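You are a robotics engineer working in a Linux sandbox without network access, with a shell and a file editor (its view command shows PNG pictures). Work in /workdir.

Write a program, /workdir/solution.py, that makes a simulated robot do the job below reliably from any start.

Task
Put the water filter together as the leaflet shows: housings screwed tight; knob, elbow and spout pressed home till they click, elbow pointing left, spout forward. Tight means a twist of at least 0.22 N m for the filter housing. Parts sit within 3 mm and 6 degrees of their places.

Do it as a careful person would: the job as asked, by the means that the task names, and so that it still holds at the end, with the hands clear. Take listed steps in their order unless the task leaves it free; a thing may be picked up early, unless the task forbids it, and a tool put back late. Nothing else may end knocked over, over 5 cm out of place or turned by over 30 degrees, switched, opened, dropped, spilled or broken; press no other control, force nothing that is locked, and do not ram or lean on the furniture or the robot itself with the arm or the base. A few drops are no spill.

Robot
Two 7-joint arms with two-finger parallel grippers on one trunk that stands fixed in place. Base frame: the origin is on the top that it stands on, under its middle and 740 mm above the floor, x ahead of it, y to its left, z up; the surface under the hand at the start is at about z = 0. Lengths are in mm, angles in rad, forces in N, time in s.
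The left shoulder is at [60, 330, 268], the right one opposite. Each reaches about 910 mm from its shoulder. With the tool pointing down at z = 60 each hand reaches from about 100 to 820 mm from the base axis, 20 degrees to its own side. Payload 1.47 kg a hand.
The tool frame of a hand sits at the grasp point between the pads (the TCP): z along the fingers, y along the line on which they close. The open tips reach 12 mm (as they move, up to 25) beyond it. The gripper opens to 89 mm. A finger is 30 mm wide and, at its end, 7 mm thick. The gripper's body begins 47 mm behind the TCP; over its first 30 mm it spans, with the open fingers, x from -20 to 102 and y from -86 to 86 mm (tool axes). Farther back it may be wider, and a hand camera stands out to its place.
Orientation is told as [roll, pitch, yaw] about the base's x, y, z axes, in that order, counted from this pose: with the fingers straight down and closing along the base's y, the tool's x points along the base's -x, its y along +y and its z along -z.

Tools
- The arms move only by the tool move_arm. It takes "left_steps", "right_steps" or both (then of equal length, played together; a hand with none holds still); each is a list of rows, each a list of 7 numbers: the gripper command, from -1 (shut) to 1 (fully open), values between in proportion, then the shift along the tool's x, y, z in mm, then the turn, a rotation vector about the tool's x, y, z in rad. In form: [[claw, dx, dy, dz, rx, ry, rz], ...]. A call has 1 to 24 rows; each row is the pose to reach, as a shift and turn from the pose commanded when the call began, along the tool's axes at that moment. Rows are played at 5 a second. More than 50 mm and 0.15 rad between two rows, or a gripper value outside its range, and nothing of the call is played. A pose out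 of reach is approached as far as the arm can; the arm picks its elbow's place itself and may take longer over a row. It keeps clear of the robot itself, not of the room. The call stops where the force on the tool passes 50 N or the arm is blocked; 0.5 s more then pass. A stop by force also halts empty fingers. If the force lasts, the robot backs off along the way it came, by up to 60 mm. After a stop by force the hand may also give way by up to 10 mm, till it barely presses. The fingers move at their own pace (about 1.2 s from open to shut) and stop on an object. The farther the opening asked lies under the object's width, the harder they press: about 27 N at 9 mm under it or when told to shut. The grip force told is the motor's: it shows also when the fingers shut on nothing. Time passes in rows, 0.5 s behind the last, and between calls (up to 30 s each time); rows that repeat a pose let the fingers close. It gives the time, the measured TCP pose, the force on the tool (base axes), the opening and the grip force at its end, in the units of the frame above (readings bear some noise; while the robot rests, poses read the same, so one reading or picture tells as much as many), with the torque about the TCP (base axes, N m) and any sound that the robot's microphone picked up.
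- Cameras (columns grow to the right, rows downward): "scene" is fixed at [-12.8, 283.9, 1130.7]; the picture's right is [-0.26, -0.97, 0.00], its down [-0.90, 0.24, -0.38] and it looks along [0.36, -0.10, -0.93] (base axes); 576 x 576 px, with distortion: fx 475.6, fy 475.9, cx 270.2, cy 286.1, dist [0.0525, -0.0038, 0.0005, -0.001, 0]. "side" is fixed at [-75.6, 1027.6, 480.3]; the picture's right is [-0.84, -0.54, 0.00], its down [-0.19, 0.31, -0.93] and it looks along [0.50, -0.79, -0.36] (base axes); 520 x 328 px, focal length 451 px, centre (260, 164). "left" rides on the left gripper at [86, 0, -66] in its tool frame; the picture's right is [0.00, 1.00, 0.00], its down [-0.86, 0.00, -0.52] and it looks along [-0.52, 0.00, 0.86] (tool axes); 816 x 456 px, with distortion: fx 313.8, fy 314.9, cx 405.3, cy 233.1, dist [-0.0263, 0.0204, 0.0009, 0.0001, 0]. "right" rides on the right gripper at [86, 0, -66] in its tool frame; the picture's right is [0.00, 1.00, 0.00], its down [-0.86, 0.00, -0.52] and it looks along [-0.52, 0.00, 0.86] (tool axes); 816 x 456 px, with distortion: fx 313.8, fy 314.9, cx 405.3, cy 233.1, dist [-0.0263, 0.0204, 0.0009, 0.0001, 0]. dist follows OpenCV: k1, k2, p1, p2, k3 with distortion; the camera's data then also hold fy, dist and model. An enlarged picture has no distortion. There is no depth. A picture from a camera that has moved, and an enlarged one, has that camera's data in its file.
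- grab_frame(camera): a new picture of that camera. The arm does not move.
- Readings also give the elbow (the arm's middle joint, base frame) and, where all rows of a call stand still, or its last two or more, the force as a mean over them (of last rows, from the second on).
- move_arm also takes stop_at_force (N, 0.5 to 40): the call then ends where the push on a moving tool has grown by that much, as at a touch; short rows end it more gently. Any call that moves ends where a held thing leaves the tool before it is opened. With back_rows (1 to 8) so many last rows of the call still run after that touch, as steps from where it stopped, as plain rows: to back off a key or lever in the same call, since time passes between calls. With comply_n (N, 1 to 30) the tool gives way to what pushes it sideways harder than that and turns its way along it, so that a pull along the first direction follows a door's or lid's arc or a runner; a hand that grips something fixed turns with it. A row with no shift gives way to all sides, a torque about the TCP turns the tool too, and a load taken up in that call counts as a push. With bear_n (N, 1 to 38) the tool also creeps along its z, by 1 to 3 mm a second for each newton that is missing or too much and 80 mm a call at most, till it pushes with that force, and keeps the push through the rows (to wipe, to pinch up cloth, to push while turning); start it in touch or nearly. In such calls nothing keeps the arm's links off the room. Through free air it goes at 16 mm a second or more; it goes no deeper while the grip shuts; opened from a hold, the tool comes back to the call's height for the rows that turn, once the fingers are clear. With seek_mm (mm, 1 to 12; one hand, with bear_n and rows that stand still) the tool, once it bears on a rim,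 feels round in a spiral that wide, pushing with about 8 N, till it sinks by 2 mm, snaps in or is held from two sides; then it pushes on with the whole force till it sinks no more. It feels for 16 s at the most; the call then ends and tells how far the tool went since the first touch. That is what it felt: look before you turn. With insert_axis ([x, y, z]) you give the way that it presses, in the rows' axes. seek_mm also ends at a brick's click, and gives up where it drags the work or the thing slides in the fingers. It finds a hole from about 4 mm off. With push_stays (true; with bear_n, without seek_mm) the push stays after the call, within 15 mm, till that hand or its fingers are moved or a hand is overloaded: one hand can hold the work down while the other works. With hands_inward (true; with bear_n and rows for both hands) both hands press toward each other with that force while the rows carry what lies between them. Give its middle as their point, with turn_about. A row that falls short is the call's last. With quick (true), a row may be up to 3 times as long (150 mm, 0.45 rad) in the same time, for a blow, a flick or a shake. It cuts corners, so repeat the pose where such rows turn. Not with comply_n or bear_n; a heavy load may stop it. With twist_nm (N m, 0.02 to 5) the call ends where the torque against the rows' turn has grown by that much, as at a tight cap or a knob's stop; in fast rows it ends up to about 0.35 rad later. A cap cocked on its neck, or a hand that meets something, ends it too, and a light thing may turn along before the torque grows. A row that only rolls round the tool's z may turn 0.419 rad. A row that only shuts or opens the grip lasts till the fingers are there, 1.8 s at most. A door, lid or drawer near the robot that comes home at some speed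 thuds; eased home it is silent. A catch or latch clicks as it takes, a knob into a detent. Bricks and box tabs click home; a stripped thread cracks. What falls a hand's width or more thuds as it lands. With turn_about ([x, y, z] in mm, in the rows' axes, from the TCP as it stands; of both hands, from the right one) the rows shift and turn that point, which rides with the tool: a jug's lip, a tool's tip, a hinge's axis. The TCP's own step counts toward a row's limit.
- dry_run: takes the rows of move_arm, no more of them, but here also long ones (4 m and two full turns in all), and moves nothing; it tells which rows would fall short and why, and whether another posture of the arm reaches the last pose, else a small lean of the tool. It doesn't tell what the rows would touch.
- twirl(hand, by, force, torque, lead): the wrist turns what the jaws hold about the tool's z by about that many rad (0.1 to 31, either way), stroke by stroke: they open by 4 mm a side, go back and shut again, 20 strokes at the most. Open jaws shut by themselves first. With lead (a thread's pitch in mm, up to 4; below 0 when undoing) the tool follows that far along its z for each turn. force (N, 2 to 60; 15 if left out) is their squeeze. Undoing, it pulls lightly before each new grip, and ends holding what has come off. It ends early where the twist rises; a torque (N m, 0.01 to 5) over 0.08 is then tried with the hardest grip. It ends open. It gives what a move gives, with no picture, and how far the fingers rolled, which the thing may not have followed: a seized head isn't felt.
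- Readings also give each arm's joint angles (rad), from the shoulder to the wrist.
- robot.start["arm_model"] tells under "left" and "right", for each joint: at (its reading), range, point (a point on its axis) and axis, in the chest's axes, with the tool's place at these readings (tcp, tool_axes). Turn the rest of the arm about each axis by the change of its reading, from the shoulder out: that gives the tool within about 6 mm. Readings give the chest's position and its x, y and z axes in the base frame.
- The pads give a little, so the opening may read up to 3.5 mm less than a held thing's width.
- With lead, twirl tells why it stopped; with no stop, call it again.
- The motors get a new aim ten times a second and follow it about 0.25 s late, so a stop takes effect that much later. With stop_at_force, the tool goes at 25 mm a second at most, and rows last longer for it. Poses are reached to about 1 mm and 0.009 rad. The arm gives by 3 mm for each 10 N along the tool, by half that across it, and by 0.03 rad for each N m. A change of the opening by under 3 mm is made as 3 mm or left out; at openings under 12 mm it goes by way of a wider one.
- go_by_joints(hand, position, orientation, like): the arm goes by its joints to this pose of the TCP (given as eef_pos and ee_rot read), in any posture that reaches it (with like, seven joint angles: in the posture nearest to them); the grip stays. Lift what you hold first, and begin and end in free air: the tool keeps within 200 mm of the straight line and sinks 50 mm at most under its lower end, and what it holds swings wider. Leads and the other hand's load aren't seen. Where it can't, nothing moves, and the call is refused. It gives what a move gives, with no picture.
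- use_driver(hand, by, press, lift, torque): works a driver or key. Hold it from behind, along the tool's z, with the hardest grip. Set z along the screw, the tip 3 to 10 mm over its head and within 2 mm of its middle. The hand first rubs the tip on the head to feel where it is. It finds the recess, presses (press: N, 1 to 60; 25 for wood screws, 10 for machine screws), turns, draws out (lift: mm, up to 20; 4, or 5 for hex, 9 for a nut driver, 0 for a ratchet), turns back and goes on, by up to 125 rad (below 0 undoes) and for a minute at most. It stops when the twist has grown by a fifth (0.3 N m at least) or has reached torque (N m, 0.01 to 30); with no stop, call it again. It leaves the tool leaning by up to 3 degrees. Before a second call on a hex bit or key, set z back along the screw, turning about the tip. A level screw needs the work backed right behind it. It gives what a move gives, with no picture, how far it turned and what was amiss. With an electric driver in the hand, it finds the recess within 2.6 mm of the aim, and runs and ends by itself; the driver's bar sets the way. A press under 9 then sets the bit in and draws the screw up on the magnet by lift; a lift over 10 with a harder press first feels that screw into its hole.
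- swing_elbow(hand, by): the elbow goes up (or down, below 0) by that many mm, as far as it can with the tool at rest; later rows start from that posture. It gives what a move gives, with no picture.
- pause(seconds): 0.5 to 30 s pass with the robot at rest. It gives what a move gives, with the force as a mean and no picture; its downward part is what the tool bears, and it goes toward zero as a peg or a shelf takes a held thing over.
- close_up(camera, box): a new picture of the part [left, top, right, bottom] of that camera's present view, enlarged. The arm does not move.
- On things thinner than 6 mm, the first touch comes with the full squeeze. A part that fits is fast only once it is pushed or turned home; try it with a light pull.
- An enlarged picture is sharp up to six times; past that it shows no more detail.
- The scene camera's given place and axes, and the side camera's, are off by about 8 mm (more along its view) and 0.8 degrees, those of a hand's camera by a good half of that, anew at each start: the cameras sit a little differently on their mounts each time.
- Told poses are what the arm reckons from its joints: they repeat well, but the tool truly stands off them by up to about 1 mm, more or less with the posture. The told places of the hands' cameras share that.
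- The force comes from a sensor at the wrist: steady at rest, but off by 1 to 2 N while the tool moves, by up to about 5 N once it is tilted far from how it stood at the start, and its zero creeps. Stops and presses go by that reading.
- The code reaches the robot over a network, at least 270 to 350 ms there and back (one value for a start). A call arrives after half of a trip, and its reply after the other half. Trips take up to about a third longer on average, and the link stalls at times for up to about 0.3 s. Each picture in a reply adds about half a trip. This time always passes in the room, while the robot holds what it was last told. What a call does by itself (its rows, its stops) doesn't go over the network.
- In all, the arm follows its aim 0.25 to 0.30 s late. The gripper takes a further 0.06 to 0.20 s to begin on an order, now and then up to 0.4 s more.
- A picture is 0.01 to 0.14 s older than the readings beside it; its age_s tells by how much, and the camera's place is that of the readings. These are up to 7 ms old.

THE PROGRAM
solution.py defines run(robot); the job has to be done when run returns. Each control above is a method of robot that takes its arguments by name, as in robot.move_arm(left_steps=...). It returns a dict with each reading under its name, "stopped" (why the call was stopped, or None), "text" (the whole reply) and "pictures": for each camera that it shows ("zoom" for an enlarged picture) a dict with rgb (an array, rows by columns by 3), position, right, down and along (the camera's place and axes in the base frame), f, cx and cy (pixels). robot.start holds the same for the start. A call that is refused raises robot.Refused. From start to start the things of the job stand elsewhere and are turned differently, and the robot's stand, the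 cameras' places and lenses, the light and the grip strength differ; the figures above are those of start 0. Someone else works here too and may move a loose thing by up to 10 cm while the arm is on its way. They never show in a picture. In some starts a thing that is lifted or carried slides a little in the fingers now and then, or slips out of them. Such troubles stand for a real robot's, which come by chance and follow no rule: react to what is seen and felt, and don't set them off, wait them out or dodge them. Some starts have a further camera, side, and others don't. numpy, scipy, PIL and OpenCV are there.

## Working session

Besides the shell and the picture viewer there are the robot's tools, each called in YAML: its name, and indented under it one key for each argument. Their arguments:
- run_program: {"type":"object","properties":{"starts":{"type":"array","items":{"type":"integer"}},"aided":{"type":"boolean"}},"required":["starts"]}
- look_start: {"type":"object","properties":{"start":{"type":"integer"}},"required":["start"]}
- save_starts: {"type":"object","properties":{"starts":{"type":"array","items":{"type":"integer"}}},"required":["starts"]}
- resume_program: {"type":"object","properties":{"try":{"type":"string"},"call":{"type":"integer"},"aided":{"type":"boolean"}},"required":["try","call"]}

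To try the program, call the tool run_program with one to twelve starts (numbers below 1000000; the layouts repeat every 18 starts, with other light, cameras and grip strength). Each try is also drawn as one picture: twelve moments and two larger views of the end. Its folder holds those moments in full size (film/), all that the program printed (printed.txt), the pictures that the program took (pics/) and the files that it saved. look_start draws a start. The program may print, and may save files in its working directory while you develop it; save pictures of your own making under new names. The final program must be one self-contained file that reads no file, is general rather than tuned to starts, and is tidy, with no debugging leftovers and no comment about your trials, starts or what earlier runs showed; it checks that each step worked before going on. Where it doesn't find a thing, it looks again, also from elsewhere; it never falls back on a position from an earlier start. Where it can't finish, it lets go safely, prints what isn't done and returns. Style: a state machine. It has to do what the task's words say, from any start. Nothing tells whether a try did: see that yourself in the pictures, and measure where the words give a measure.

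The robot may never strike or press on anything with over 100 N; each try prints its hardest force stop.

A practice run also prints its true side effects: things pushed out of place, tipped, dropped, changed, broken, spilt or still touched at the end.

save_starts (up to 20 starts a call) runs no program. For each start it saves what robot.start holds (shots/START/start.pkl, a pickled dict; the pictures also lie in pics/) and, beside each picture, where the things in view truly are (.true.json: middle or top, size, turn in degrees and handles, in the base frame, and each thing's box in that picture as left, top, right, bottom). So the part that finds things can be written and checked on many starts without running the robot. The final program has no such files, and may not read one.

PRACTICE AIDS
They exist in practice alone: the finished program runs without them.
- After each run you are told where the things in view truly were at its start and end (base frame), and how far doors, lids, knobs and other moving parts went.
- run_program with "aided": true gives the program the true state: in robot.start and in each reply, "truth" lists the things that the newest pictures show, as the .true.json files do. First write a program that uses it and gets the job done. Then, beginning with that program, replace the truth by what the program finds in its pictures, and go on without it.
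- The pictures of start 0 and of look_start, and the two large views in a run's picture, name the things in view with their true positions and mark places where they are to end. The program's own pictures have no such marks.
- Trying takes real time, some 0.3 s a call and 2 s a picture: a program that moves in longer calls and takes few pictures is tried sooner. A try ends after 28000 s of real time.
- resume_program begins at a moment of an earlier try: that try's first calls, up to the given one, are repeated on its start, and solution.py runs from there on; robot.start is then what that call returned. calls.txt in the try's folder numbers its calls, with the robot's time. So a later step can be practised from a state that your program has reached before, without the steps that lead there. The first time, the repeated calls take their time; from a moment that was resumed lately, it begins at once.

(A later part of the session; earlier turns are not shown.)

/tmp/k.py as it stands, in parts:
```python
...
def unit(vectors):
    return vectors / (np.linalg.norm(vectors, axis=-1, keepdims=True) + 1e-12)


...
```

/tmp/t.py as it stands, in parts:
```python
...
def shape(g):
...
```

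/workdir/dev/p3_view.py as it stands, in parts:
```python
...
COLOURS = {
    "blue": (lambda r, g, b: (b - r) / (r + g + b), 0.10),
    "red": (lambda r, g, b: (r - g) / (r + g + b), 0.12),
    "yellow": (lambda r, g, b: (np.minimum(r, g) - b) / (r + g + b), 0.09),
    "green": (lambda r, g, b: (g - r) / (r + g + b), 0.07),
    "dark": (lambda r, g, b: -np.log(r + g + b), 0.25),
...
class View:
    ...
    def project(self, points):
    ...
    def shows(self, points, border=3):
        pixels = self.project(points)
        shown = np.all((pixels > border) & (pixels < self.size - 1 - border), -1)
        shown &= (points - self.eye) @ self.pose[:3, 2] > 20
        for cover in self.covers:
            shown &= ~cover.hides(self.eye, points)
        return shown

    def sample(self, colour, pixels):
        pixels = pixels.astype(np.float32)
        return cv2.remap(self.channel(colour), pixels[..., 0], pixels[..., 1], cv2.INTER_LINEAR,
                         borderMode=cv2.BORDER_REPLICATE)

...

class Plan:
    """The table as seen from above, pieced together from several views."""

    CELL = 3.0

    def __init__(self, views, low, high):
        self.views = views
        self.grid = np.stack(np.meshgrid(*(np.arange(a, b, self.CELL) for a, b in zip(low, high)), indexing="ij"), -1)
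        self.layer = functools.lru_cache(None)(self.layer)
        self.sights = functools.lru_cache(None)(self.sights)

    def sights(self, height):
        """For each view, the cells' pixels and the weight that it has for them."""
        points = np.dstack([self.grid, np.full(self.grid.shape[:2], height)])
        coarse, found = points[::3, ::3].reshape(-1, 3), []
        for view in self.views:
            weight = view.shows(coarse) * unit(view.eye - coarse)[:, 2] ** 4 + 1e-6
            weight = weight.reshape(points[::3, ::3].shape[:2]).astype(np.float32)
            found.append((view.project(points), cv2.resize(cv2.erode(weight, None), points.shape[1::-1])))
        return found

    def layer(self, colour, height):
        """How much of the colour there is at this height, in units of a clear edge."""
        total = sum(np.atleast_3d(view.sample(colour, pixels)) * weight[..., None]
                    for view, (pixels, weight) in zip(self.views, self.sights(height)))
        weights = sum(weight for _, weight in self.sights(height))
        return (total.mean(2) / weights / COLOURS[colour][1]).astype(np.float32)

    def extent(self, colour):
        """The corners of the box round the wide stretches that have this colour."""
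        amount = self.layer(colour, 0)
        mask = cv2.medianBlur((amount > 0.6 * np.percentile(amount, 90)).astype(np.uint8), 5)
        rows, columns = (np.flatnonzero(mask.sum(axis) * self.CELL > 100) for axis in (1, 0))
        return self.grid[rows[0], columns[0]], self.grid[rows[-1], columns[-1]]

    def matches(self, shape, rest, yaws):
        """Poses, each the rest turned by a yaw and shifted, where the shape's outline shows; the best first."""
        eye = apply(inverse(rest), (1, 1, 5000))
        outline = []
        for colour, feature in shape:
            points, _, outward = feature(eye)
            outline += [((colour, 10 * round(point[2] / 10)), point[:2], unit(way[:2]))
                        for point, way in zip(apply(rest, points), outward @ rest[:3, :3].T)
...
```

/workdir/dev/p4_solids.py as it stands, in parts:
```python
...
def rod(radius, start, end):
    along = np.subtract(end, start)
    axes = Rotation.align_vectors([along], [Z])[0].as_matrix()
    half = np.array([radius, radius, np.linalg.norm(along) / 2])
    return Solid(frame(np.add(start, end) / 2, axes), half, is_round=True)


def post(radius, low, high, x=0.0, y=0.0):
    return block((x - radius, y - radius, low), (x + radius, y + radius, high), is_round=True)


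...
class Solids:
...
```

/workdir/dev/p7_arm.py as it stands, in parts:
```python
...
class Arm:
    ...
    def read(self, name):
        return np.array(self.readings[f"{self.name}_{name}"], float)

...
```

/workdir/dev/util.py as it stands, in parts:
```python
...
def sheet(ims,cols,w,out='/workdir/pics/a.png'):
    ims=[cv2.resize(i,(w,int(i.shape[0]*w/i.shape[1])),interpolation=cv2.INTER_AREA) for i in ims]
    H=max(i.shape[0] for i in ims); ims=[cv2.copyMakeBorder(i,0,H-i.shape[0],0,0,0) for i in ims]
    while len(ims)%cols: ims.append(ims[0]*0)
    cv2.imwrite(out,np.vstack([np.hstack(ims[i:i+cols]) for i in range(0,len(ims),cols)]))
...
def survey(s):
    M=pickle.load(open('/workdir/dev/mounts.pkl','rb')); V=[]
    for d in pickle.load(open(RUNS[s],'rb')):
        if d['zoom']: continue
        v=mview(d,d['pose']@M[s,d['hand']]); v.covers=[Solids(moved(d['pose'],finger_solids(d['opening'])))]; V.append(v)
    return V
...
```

```bash
cd /workdir; python3 - <<'E'
p='dev/p3_view.py'; s=open(p).read()
i=s.index('class Plan:'); j=s.index('    def extent(')
s=s[:i]+'''class Plan:
    """The table as seen from above, pieced together from several views."""

    CELL = 3.0

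    def __init__(self, views, low, high):
        self.views, self.layers, self.sights = views, {}, {}
        ticks = [np.arange(start, end, 3 * self.CELL) for start, end in zip(low, high)]
        self.coarse = np.stack(np.meshgrid(*ticks, indexing="ij"), -1)
        self.grid = self.refined(self.coarse)

    @staticmethod
    def refined(values):
        return cv2.resize(values.astype(np.float32), None, fx=3, fy=3)

    def sight(self, view, height):
        """The coarse cells' pixels in a view, and the weight that the view has for them."""
        if (view, height) not in self.sights:
            points = np.dstack([self.coarse, np.full(self.coarse.shape[:2], height)])
            weight = view.shows(points.reshape(-1, 3)).reshape(points.shape[:2]) * unit(view.eye - points)[..., 2] ** 4
            self.sights[view, height] = view.project(points), cv2.erode(weight, None) + 1e-6
        return self.sights[view, height]

    def layer(self, colour, height):
        """How much of the colour there is at this height, in units of a clear edge."""
        if (colour, height) not in self.layers:
            total = weights = 0
            for view in self.views:
                pixels, weight = map(self.refined, self.sight(view, height))
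                total += np.atleast_3d(view.sample(colour, pixels))[..., 0] * weight
                weights += weight
            self.layers[colour, height] = total / weights / COLOURS[colour][1]
        return self.layers[colour, height]

'''+s[j:]
open(p,'w').write(s)
E
sed -i 's/python3 /timeout 500 python3 -u /' dev/k.sh; sed -i '1i export OMP_NUM_THREADS=1 OPENBLAS_NUM_THREADS=1' dev/k.sh; cat dev/k.sh; /usr/bin/time -v bash dev/k.sh t9.py 1 9 2>&1 | egrep -v '^\s' ; 
```

```text
export OMP_NUM_THREADS=1 OPENBLAS_NUM_THREADS=1
#!/bin/bash
# run an offline test with all final pieces
cd /workdir/dev; t=$1; shift; cat p[0-9]*.py util.py $t > /tmp/k_$$.py; timeout 500 python3 -u /tmp/k_$$.py "$@"; rm /tmp/k_$$.py
bash: line 122: /usr/bin/time: No such file or directory
```

```bash
cd /workdir; cat > dev/k.sh <<'E'
#!/bin/bash
# run an offline test with all final pieces
export OMP_NUM_THREADS=1 OPENBLAS_NUM_THREADS=1; ulimit -v 2500000
cd /workdir/dev; t=$1; shift; cat p[0-9]*.py util.py $t > /tmp/k_$$.py; timeout 500 python3 -u /tmp/k_$$.py "$@"; rm /tmp/k_$$.py
E
time dev/k.sh t9.py 1 9 6 0
```

```text
== 1 [-150. -791.] [639. 421.] 0.4588491916656494
leaflet 2.6+0.1s 0.76/0.65/222@96 0.52/0.03/3@102
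base 1.7+0.7s 0.79/0.76/1640@1 0.38/0.38/865@28
carbon  0.1+0.5s 0.55/0.19/51@324 0.54/0.61/506@96 0.52/0.26/144@640 0.51/0.12/36@306 0.51/0.58/467@1
elbow 0.3+0.9s 0.70/0.35/96@136 0.68/0.35/100@134 0.68/0.24/142@719 0.67/0.39/96@30 0.64/0.29/185@665 0.64/0.36/291@680 0.63/0.49/49@758 0.63/0.29/185@739
spout 2.4+0.6s 0.93/0.31/91@999 0.93/0.37/127@999 0.92/0.32/115@999 0.90/0.49/183@999 0.89/0.27/26@941 0.89/0.29/84@999
== 9 [ -69. -950.] [894. 721.] 0.4442927837371826
leaflet 3.7+0.1s 0.69/0.75/137@97 0.63/0.01/1@799
base 2.7+0.5s 0.71/0.77/1649@1 0.38/0.23/41@448
carbon  0.1+0.6s 0.71/0.61/354@2 0.57/0.16/108@39 0.52/0.53/309@61 0.51/0.18/49@283 0.50/0.33/141@118
elbow 0.5+0.9s 0.69/0.43/173@780 0.68/0.45/103@881 0.68/0.30/142@647 0.68/0.25/76@672 0.67/0.40/198@659 0.66/0.26/79@679 0.66/0.30/133@641 0.65/0.38/192@645
spout 3.7+0.8s 0.90/0.28/171@244 0.89/0.28/131@260 0.89/0.37/208@598 0.89/0.34/174@861 0.86/0.40/207@695 0.86/0.25/93@285
== 6 [ -69. -791.] [738. 421.] 0.38840246200561523
leaflet 2.3+0.1s 0.67/0.63/140@97 0.64/0.02/2@625
base 1.7+0.4s 0.63/0.72/1086@1 0.37/0.35/305@83
carbon  0.1+0.5s 0.70/0.67/563@2 0.57/0.08/22@371 0.55/0.07/19@390 0.55/0.66/580@130 0.54/0.28/144@524
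elbow 0.3+0.9s 0.70/0.18/7@999 0.68/0.23/93@635 0.65/0.37/146@613 0.65/0.26/105@76 0.65/0.42/109@216 0.65/0.34/258@583 0.64/0.39/149@569 0.64/0.34/261@611
spout 2.2+0.6s 0.94/0.43/147@999 0.94/0.51/182@999 0.93/0.34/43@999 0.91/0.46/279@160 0.90/0.43/81@999 0.90/0.41/157@999
== 0 [ -69. -950.] [741. 769.] 0.37474918365478516
leaflet 3.1+0.1s 0.63/0.75/138@97 0.58/0.41/145@384
base 2.2+0.6s 0.73/0.66/1151@1 0.38/0.28/568@27
carbon  0.1+0.5s 0.75/0.59/302@1 0.48/0.11/39@275 0.48/0.31/119@999 0.47/0.20/153@531 0.46/0.22/94@870
elbow 0.4+0.7s 0.79/0.00/0@999 0.68/0.35/194@258 0.67/0.51/128@627 0.66/0.34/150@626 0.65/0.33/164@639 0.64/0.30/110@690 0.64/0.38/115@575 0.64/0.35/89@304
spout 3.1+0.7s 0.90/0.32/193@813 0.88/0.29/135@685 0.87/0.41/212@688 0.86/0.31/93@818 0.86/0.36/201@791 0.86/0.41/293@192
real	0m46.124s
user	0m45.968s
sys	0m1.149s
```

```bash
cd /workdir; cat > dev/t8.py <<'E'
STAND=[post(62,0,170),rod(30,(-20,0,100),(-200,0,600))]+[post(70,0,330,60,y) for y in (330,-330)]
ims=[]
for s in (9,1):
    V=survey(s)
    for v in V: v.covers.append(Solids(STAND))
    P=Plan(V,(-150,-950),(900,950))
    for c,h in (('green',0),('any',40),('any',140)):
        l=P.layer(c,h); ims.append(cv2.cvtColor(np.clip((l-np.median(l))*(60 if c=='green' else 15)+128,0,255).astype('u1')[::-1,::-1],8))
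sheet(ims,2,900)
E
dev/k.sh t8.py
```

```text
(no output)
```

View /workdir/pics/a.png

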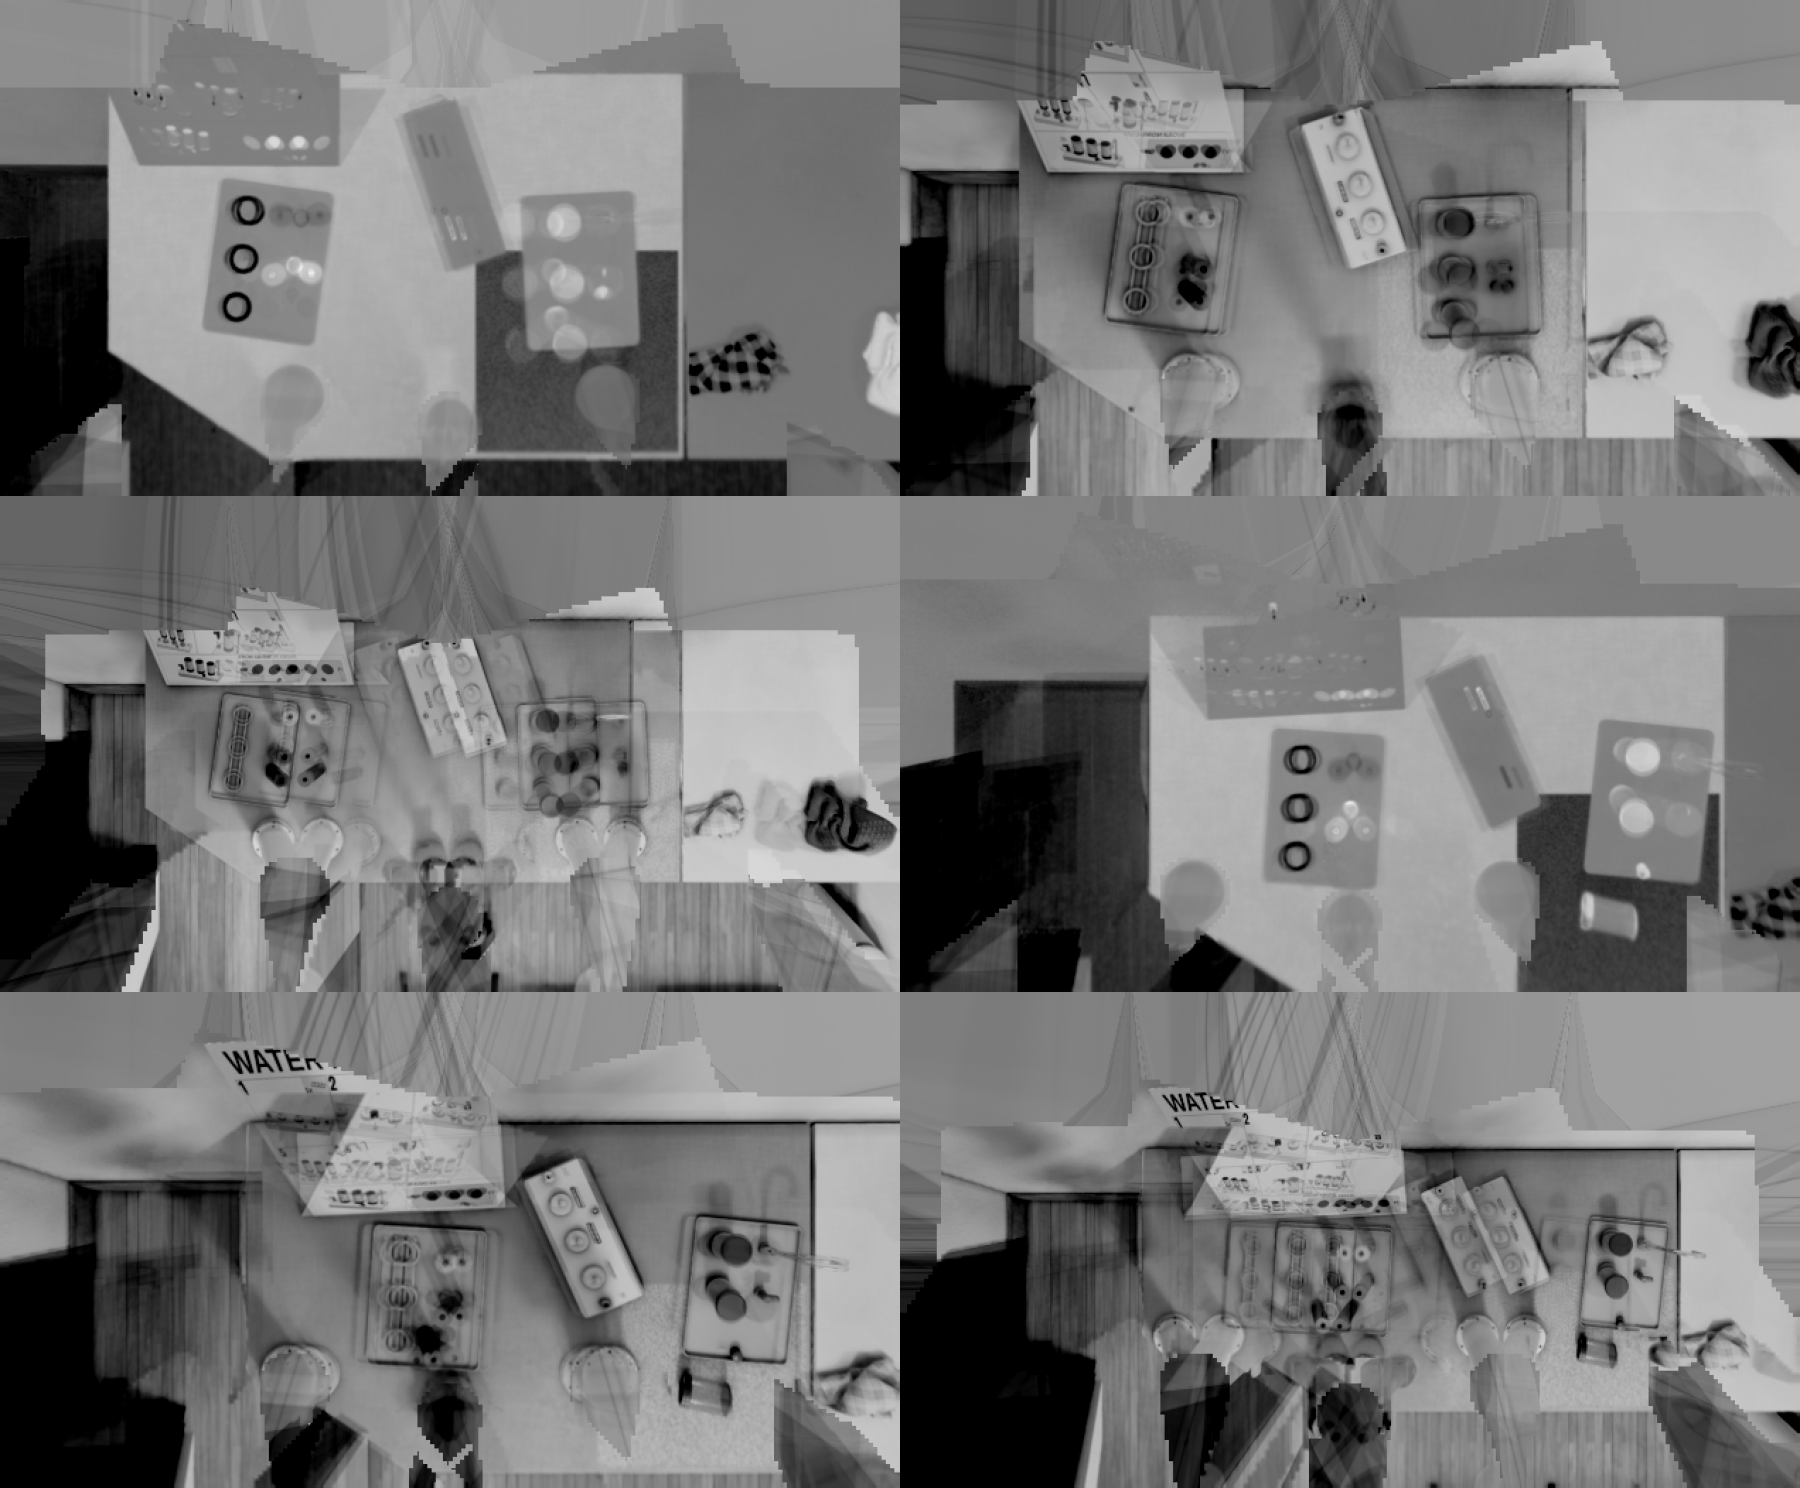

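```bash
cd /workdir; cat dev/e_common.py | head -60; for r in 011 012; do echo ==== $r; sed -n '/^def run/,$p' runs/${r}_start9/solution.py | head -70; cut -c1-230 runs/${r}_start9/printed.txt | tail -62; done
```

```text
def tip(w): return 12+np.sqrt(55**2-(w/2-8.9)**2)-42
def tru(b,name,near=None):
    r=b.robot.grab_frame(camera='scene'); r2=b.robot.grab_frame(camera='side')
    for t in {str(t['centre']):t for t in r['truth']+r2['truth']}.values():
        if name in t['name'] and (near is None or np.linalg.norm(np.array(t['centre'][:2])-near[:2])<45): print('   TRUE',t['name'],t['centre'],t['yaw'],t['tilt'],{k:v for k,v in t.items() if k not in('name','centre','size','yaw','tilt','foot_top_z','box')} or '')
BY=-161.5
def onbase(x,y,z): return np.array([500.6,-9.3,0])+rz(BY)@[x,y,z]
def up(b,h,z,**k):
    p,R=b.pose(h); return b.go(h,[p[0],p[1],z],R,**k)
def tr(b,name,near=None,rad=45):
    for t in b.r.get('truth',[]):
        if name in t['name'] and (near is None or np.linalg.norm(np.array(t['centre'][:2])-np.array(near[:2]))<rad): print('      ->',t['name'],t['centre'],t['yaw'],t['tilt'],{k:v for k,v in t.items() if k not in('name','centre','size','yaw','tilt','foot_top_z','box')} or '')
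==== 011
def run(robot):
    b=B(robot)
    h='left'
    R=ori(180-8)
    P=onbase(85,14,0)
    gon(b,h,[334,330,220],R); b.grip(h,60); up(b,h,65+tip(38)); b.grip(h,20); b.show(h,'cart'); up(b,h,250)
    R=ori(BY+90)
    gon(b,h,[P[0],P[1],250],R); b.go(h,[P[0],P[1],62+15+61+tip(38)],R,hold=2); b.show(h,'hover'); b.snap(h,'carth'); tr(b,'mineral')
    b.go(h,[P[0],P[1],36+61+tip(38)],R,step=3,stop_at_force=8); b.show(h,'press'); tr(b,'mineral')
    b.grip(h,60); up(b,h,250); tr(b,'mineral'); tr(b,'base')
    gon(b,'left',[250,560,330],ori(150))
    h='right'
    R=ori(183)
    gon(b,h,[321,-222,220],R); b.grip(h,80); up(b,h,109-30+tip(56)); b.grip(h,40); b.show(h,'hous'); up(b,h,300)
    R=ori(180)
    gon(b,h,[P[0],P[1],300],R); b.go(h,[P[0],P[1],132+8+75+tip(56)],R,hold=2); b.show(h,'hover'); b.snap(h,'hh'); tr(b,'housing',P)
    b.go(h,[P[0],P[1],60+75+tip(56)],R,step=4,stop_at_force=4); b.show(h,'press'); tr(b,'housing',P);b.snap(h,'hh2')
    b.go(h,[P[0],P[1],36+75+tip(56)],R,step=1.5,stop_at_force=5); b.show(h,'press'); tr(b,'housing',P);b.snap(h,'hh3'); tr(b,'housing',P)
    for i in range(4):
        r=b.upd(robot.twirl(hand=h,by=6.3,force=25,torque=0.3,lead=3)); b.show(h,'twirl'); print(r[h+'_joint angles']); b.snap(h,f'ht{i}'); tr(b,'housing',P); tr(b,'base')
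cart 129.9 [334.0, 329.9, 89.8] [0.003, 0.0, 3.002] F [-0.1, -0.9, 1.5] T [-0.04, 0.06, 0.0] o 38.0 27.9  
hover 138.1 [424.2, -49.1, 162.0] [-0.002, 0.002, -1.25] F [0.2, -0.2, -0.8] T [0.03, 0.03, 0.0] o 37.6 27.9  
      -> mineral cartridge [426.0, -49.0, 119.0] 100.0 1 
press 142.1 [424.0, -49.6, 132.2] [-0.004, 0.002, -1.25] F [-1.1, 0.4, 0.6] T [0.06, 0.06, 0.0] o 37.6 27.2 stopped in row 13 (left hand): the force on the tool changed 
      -> mineral cartridge [425.0, -50.0, 89.0] 100.0 1 
      -> mineral cartridge [425.0, -49.0, 89.0] 100.0 0 
      -> water filter base [501.0, -9.0, 31.0] -161.0 0 
hous 157.7 [320.7, -221.7, 101.2] [0.003, 0.002, -3.093] F [-0.2, 0.8, 0.5] T [-0.06, -0.01, 0.0] o 56.1 27.6  
hover 163.3 [425.1, -49.8, 236.4] [-0.002, 0.005, -3.14] F [0.0, 0.4, -0.9] T [-0.06, 0.0, 0.0] o 56.1 28.1  
      -> filter housing [426.0, -50.0, 190.0] -4.0 0 
press 168.7 [424.5, -49.2, 157.1] [-0.002, 0.005, -3.141] F [-0.1, 0.4, -0.9] T [-0.07, -0.02, -0.01] o 56.1 28.1  
      -> filter housing [426.0, -49.0, 111.0] -4.0 0 
press 172.6 [424.1, -49.8, 141.6] [0.003, -0.005, -3.14] F [-0.3, 0.6, 0.4] T [-0.08, -0.01, 0.02] o 56.1 28.4 stopped in row 12 (right hand): the force on the tool change 
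      -> filter housing [425.0, -50.0, 96.0] -4.0 0 
      -> filter housing [425.0, -50.0, 96.0] -4.0 0 
twirl 202.3 [424.7, -49.8, 138.8] [0.009, -0.012, 3.107] F [0.1, 0.5, 0.4] T [-0.07, 0.01, 0.0] o 70.0 0.1  ['fingers rolled: 6.301', 'strokes: 4']
[0.49, 0.094, 0.166, 2.201, -0.019, 0.862, 0.703]
      -> filter housing [425.0, -50.0, 93.0] -6.0 0 
      -> water filter base [501.0, -10.0, 31.0] -161.0 0 
twirl 232.6 [425.0, -50.0, 136.2] [0.007, -0.009, 3.094] F [0.0, 0.2, 0.4] T [-0.04, 0.0, 0.0] o 70.0 0.0  ['fingers rolled: 6.301', 'strokes: 4']
[0.435, 0.098, 0.223, 2.206, -0.028, 0.852, 0.723]
      -> filter housing [425.0, -50.0, 90.0] -8.0 0 
      -> water filter base [501.0, -10.0, 31.0] -161.0 0 
twirl 245.7 [426.0, -50.1, 136.2] [0.0, -0.009, 3.021] F [0.1, 0.1, 0.7] T [-0.02, 0.02, 0.0] o 70.0 0.1 the twist at the wrist rose to the torque asked for ['fingers rolled: 0.017', 'strokes: 2']
[0.433, 0.096, 0.22, 2.21, -0.019, 0.845, 0.785]
      -> filter housing [425.0, -50.0, 89.0] -14.0 0 
      -> water filter base [501.0, -10.0, 31.0] -161.0 0 
twirl 259.0 [425.8, -49.7, 136.1] [0.0, -0.01, 3.033] F [0.4, 0.0, 0.6] T [0.0, 0.06, 0.0] o 70.0 0.0 the twist at the wrist rose to the torque asked for ['fingers rolled: 0.0', 'strokes: 2']
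[0.433, 0.098, 0.222, 2.208, -0.019, 0.846, 0.775]
      -> filter housing [425.0, -50.0, 89.0] -15.0 0 
      -> water filter base [501.0, -10.0, 31.0] -161.0 0 
==== 012
def run(robot):
    b=B(robot); h='right'; b.g[h]=40/44.5-1
    b.upd(robot.pause(seconds=.5)); b.show(h,'start')
    P=onbase(85,14,0)
    def rows(a,n,dz=0): return [[b.g[h],0,0,dz*k/n,0,0,a*k/n] for k in range(1,n+1)]
    def mv(r,**k): return b.upd(robot.move_arm(right_steps=r,**k))
    for i in range(8):
        r=mv(rows(2.0,10),bear_n=4,twist_nm=.08); b.show(h,'turn')
        if r['stopped']: break
        b.grip(h,66); mv(rows(-2.0,5)); b.grip(h,40); b.show(h,'  regrip')
    for i in range(22):
        r=mv(rows(.05,1)+rows(.05,1)*2); print(i,r['right_joint angles'][6],r['right_ee_rot'][2],r['right_torque'],r['right_wrist_force'],r['stopped'],[l for l in r['text'].split('\n') if 'heard' in l],[(t['name'][-7:],t['yaw'],t['centre']) for t in r['truth'] if 'base' in t['name'] or ('g' in t['name'][-1] and t['centre'][2]>80)])
start 174.6 [424.2, -50.0, 140.4] [0.004, -0.007, 3.14] F [-0.2, 0.4, 0.5] T [-0.05, -0.01, 0.01] o 56.1 27.8  
turn 177.9 [424.9, -49.5, 139.5] [0.004, 0.0, 1.135] F [0.5, 2.1, 4.5] T [-0.09, 0.05, 0.02] o 56.1 28.0  
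  regrip 183.6 [424.2, -49.9, 137.8] [0.005, -0.005, 3.138] F [-0.3, -0.5, 0.8] T [-0.1, -0.03, 0.01] o 55.4 27.9  
turn 186.4 [424.7, -49.6, 136.8] [0.003, 0.002, 1.14] F [1.0, 2.1, 2.4] T [0.09, -0.1, 0.02] o 55.4 28.4  
  regrip 191.2 [424.7, -49.8, 135.6] [0.005, -0.007, 3.136] F [-0.3, -0.1, 0.7] T [-0.11, -0.01, -0.02] o 55.1 27.8  
turn 195.3 [424.6, -50.1, 134.7] [0.004, -0.002, 1.138] F [-0.2, -1.5, 3.0] T [0.19, -0.13, 0.04] o 55.1 28.1  
  regrip 200.3 [424.2, -49.8, 133.3] [0.003, -0.002, 3.138] F [0.1, 0.8, 0.8] T [-0.04, 0.03, -0.01] o 54.8 28.4  
turn 204.0 [424.7, -49.8, 132.5] [0.004, 0.0, 1.138] F [-1.3, -0.2, 3.2] T [0.17, -0.09, 0.04] o 54.8 28.2  
  regrip 209.1 [424.1, -50.0, 131.0] [0.005, -0.004, 3.138] F [-0.6, -0.2, 0.9] T [-0.05, -0.01, 0.02] o 55.1 27.9  
turn 211.9 [424.8, -49.4, 129.9] [0.004, 0.002, 1.136] F [0.4, 2.0, 3.2] T [0.25, 0.15, 0.03] o 55.1 28.8  
  regrip 217.0 [423.5, -49.8, 128.3] [0.009, -0.003, -3.142] F [0.5, 0.2, 0.4] T [0.32, 0.19, 0.03] o 55.4 27.8  
turn 219.9 [424.8, -49.0, 127.6] [0.004, 0.0, 1.136] F [2.6, 2.2, 1.8] T [0.07, -0.11, 0.03] o 55.4 28.1  
  regrip 224.8 [423.7, -50.1, 125.7] [0.005, -0.005, 3.136] F [0.0, 0.2, 0.5] T [-0.08, -0.07, -0.03] o 56.1 27.8  
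turn 226.8 [424.1, -49.8, 125.5] [0.005, -0.003, 2.564] F [2.1, 2.0, 0.4] T [-0.3, 0.31, 0.02] o 56.1 28.1 stopped in row 4 (right hand): the torque grew by the amount 
0 1.293 2.522 [0.43, -0.35, 0.0] [-0.3, -0.8, 0.4] None [] [('er base', -161.0, [501.0, -10.0, 31.0]), ('housing', -5.0, [425.0, -50.0, 89.0])]
1 1.34 2.475 [-0.47, 0.3, 0.2] [0.1, -0.3, 2.4] None [] [('er base', -161.0, [501.0, -10.0, 31.0]), ('housing', -7.0, [425.0, -50.0, 89.0])]
2 1.381 2.435 [-0.33, 0.19, 0.52] [1.6, -0.4, 1.0] None [] [('er base', -161.0, [501.0, -10.0, 31.0]), ('housing', -9.0, [425.0, -50.0, 89.0])]
3 1.435 2.382 [0.08, -0.14, 0.47] [0.6, 0.7, 0.5] None [] [('er base', -161.0, [501.0, -10.0, 31.0]), ('housing', -9.0, [425.0, -50.0, 89.0])]
4 1.491 2.328 [-0.07, -0.06, 0.3] [-0.1, 0.2, 0.7] None [] [('er base', -161.0, [501.0, -10.0, 31.0]), ('housing', -9.0, [425.0, -50.0, 89.0])]
5 1.534 2.281 [-0.47, 0.39, 0.34] [1.0, -1.8, 2.7] None [] [('er base', -161.0, [501.0, -10.0, 31.0]), ('housing', -10.0, [425.0, -50.0, 89.0])]
6 1.573 2.24 [0.31, -0.36, 0.62] [3.3, -0.4, 0.5] None [] [('er base', -161.0, [501.0, -10.0, 31.0]), ('housing', -10.0, [425.0, -50.0, 89.0])]
7 1.62 2.194 [0.4, -0.24, 0.83] [0.4, 0.5, 0.5] None [] [('er base', -161.0, [501.0, -10.0, 31.0]), ('housing', -11.0, [425.0, -50.0, 89.0])]
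8 1.665 2.147 [0.03, 0.06, 0.91] [0.5, 0.6, 0.5] None [] [('er base', -161.0, [501.0, -10.0, 31.0]), ('housing', -11.0, [425.0, -50.0, 89.0])]
9 1.719 2.096 [0.25, -0.15, 1.04] [-2.3, -1.5, 2.6] None [] [('er base', -161.0, [501.0, -10.0, 31.0]), ('housing', -12.0, [425.0, -50.0, 89.0])]
10 1.759 2.054 [0.06, 0.04, 1.11] [2.2, 1.0, 0.4] None [] [('er base', -161.0, [501.0, -10.0, 31.0]), ('housing', -12.0, [425.0, -50.0, 89.0])]
11 1.827 1.995 [-0.05, -0.03, 0.64] [1.4, 3.3, 0.6] None [] [('er base', -161.0, [501.0, -10.0, 31.0]), ('housing', -12.0, [425.0, -50.0, 89.0])]
12 1.885 1.934 [-0.09, 0.3, 0.55] [3.9, 0.6, 0.5] None [] [('er base', -161.0, [501.0, -10.0, 31.0]), ('housing', -12.0, [425.0, -50.0, 89.0])]
13 1.932 1.884 [0.09, -0.43, 0.33] [1.7, 2.3, 0.5] None [] [('er base', -161.0, [501.0, -10.0, 31.0]), ('housing', -13.0, [425.0, -50.0, 89.0])]
14 1.979 1.834 [0.09, -0.16, 0.55] [0.2, -0.5, 0.8] None [] [('er base', -161.0, [501.0, -10.0, 31.0]), ('housing', -13.0, [425.0, -50.0, 89.0])]
15 2.032 1.78 [-0.1, 0.44, 0.49] [1.7, -2.9, 2.1] None [] [('er base', -161.0, [501.0, -10.0, 31.0]), ('housing', -13.0, [425.0, -50.0, 89.0])]
16 2.072 1.738 [0.0, 0.02, 0.52] [1.6, -1.9, 0.5] None [] [('er base', -161.0, [501.0, -10.0, 31.0]), ('housing', -13.0, [425.0, -50.0, 89.0])]
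17 2.128 1.686 [-0.21, 0.57, 0.56] [2.6, 2.6, 0.9] None [] [('er base', -161.0, [501.0, -10.0, 31.0]), ('housing', -13.0, [425.0, -50.0, 89.0])]
18 2.182 1.634 [0.16, -0.04, 0.51] [3.3, 2.8, 0.5] None [] [('er base', -161.0, [501.0, -10.0, 31.0]), ('housing', -13.0, [425.0, -50.0, 89.0])]
19 2.222 1.59 [0.09, 0.34, 0.87] [1.3, 2.5, 1.4] None [] [('er base', -161.0, [501.0, -10.0, 31.0]), ('housing', -13.0, [425.0, -50.0, 89.0])]
20 2.257 1.555 [0.11, 0.25, 1.21] [2.6, 2.1, 0.5] None [] [('er base', -161.0, [501.0, -10.0, 31.0]), ('housing', -13.0, [425.0, -50.0, 89.0])]
21 2.321 1.491 [-0.13, -0.36, 0.65] [2.0, 1.3, 0.6] None [] [('er base', -161.0, [501.0, -10.0, 31.0]), ('housing', -14.0, [425.0, -50.0, 89.0])]
```

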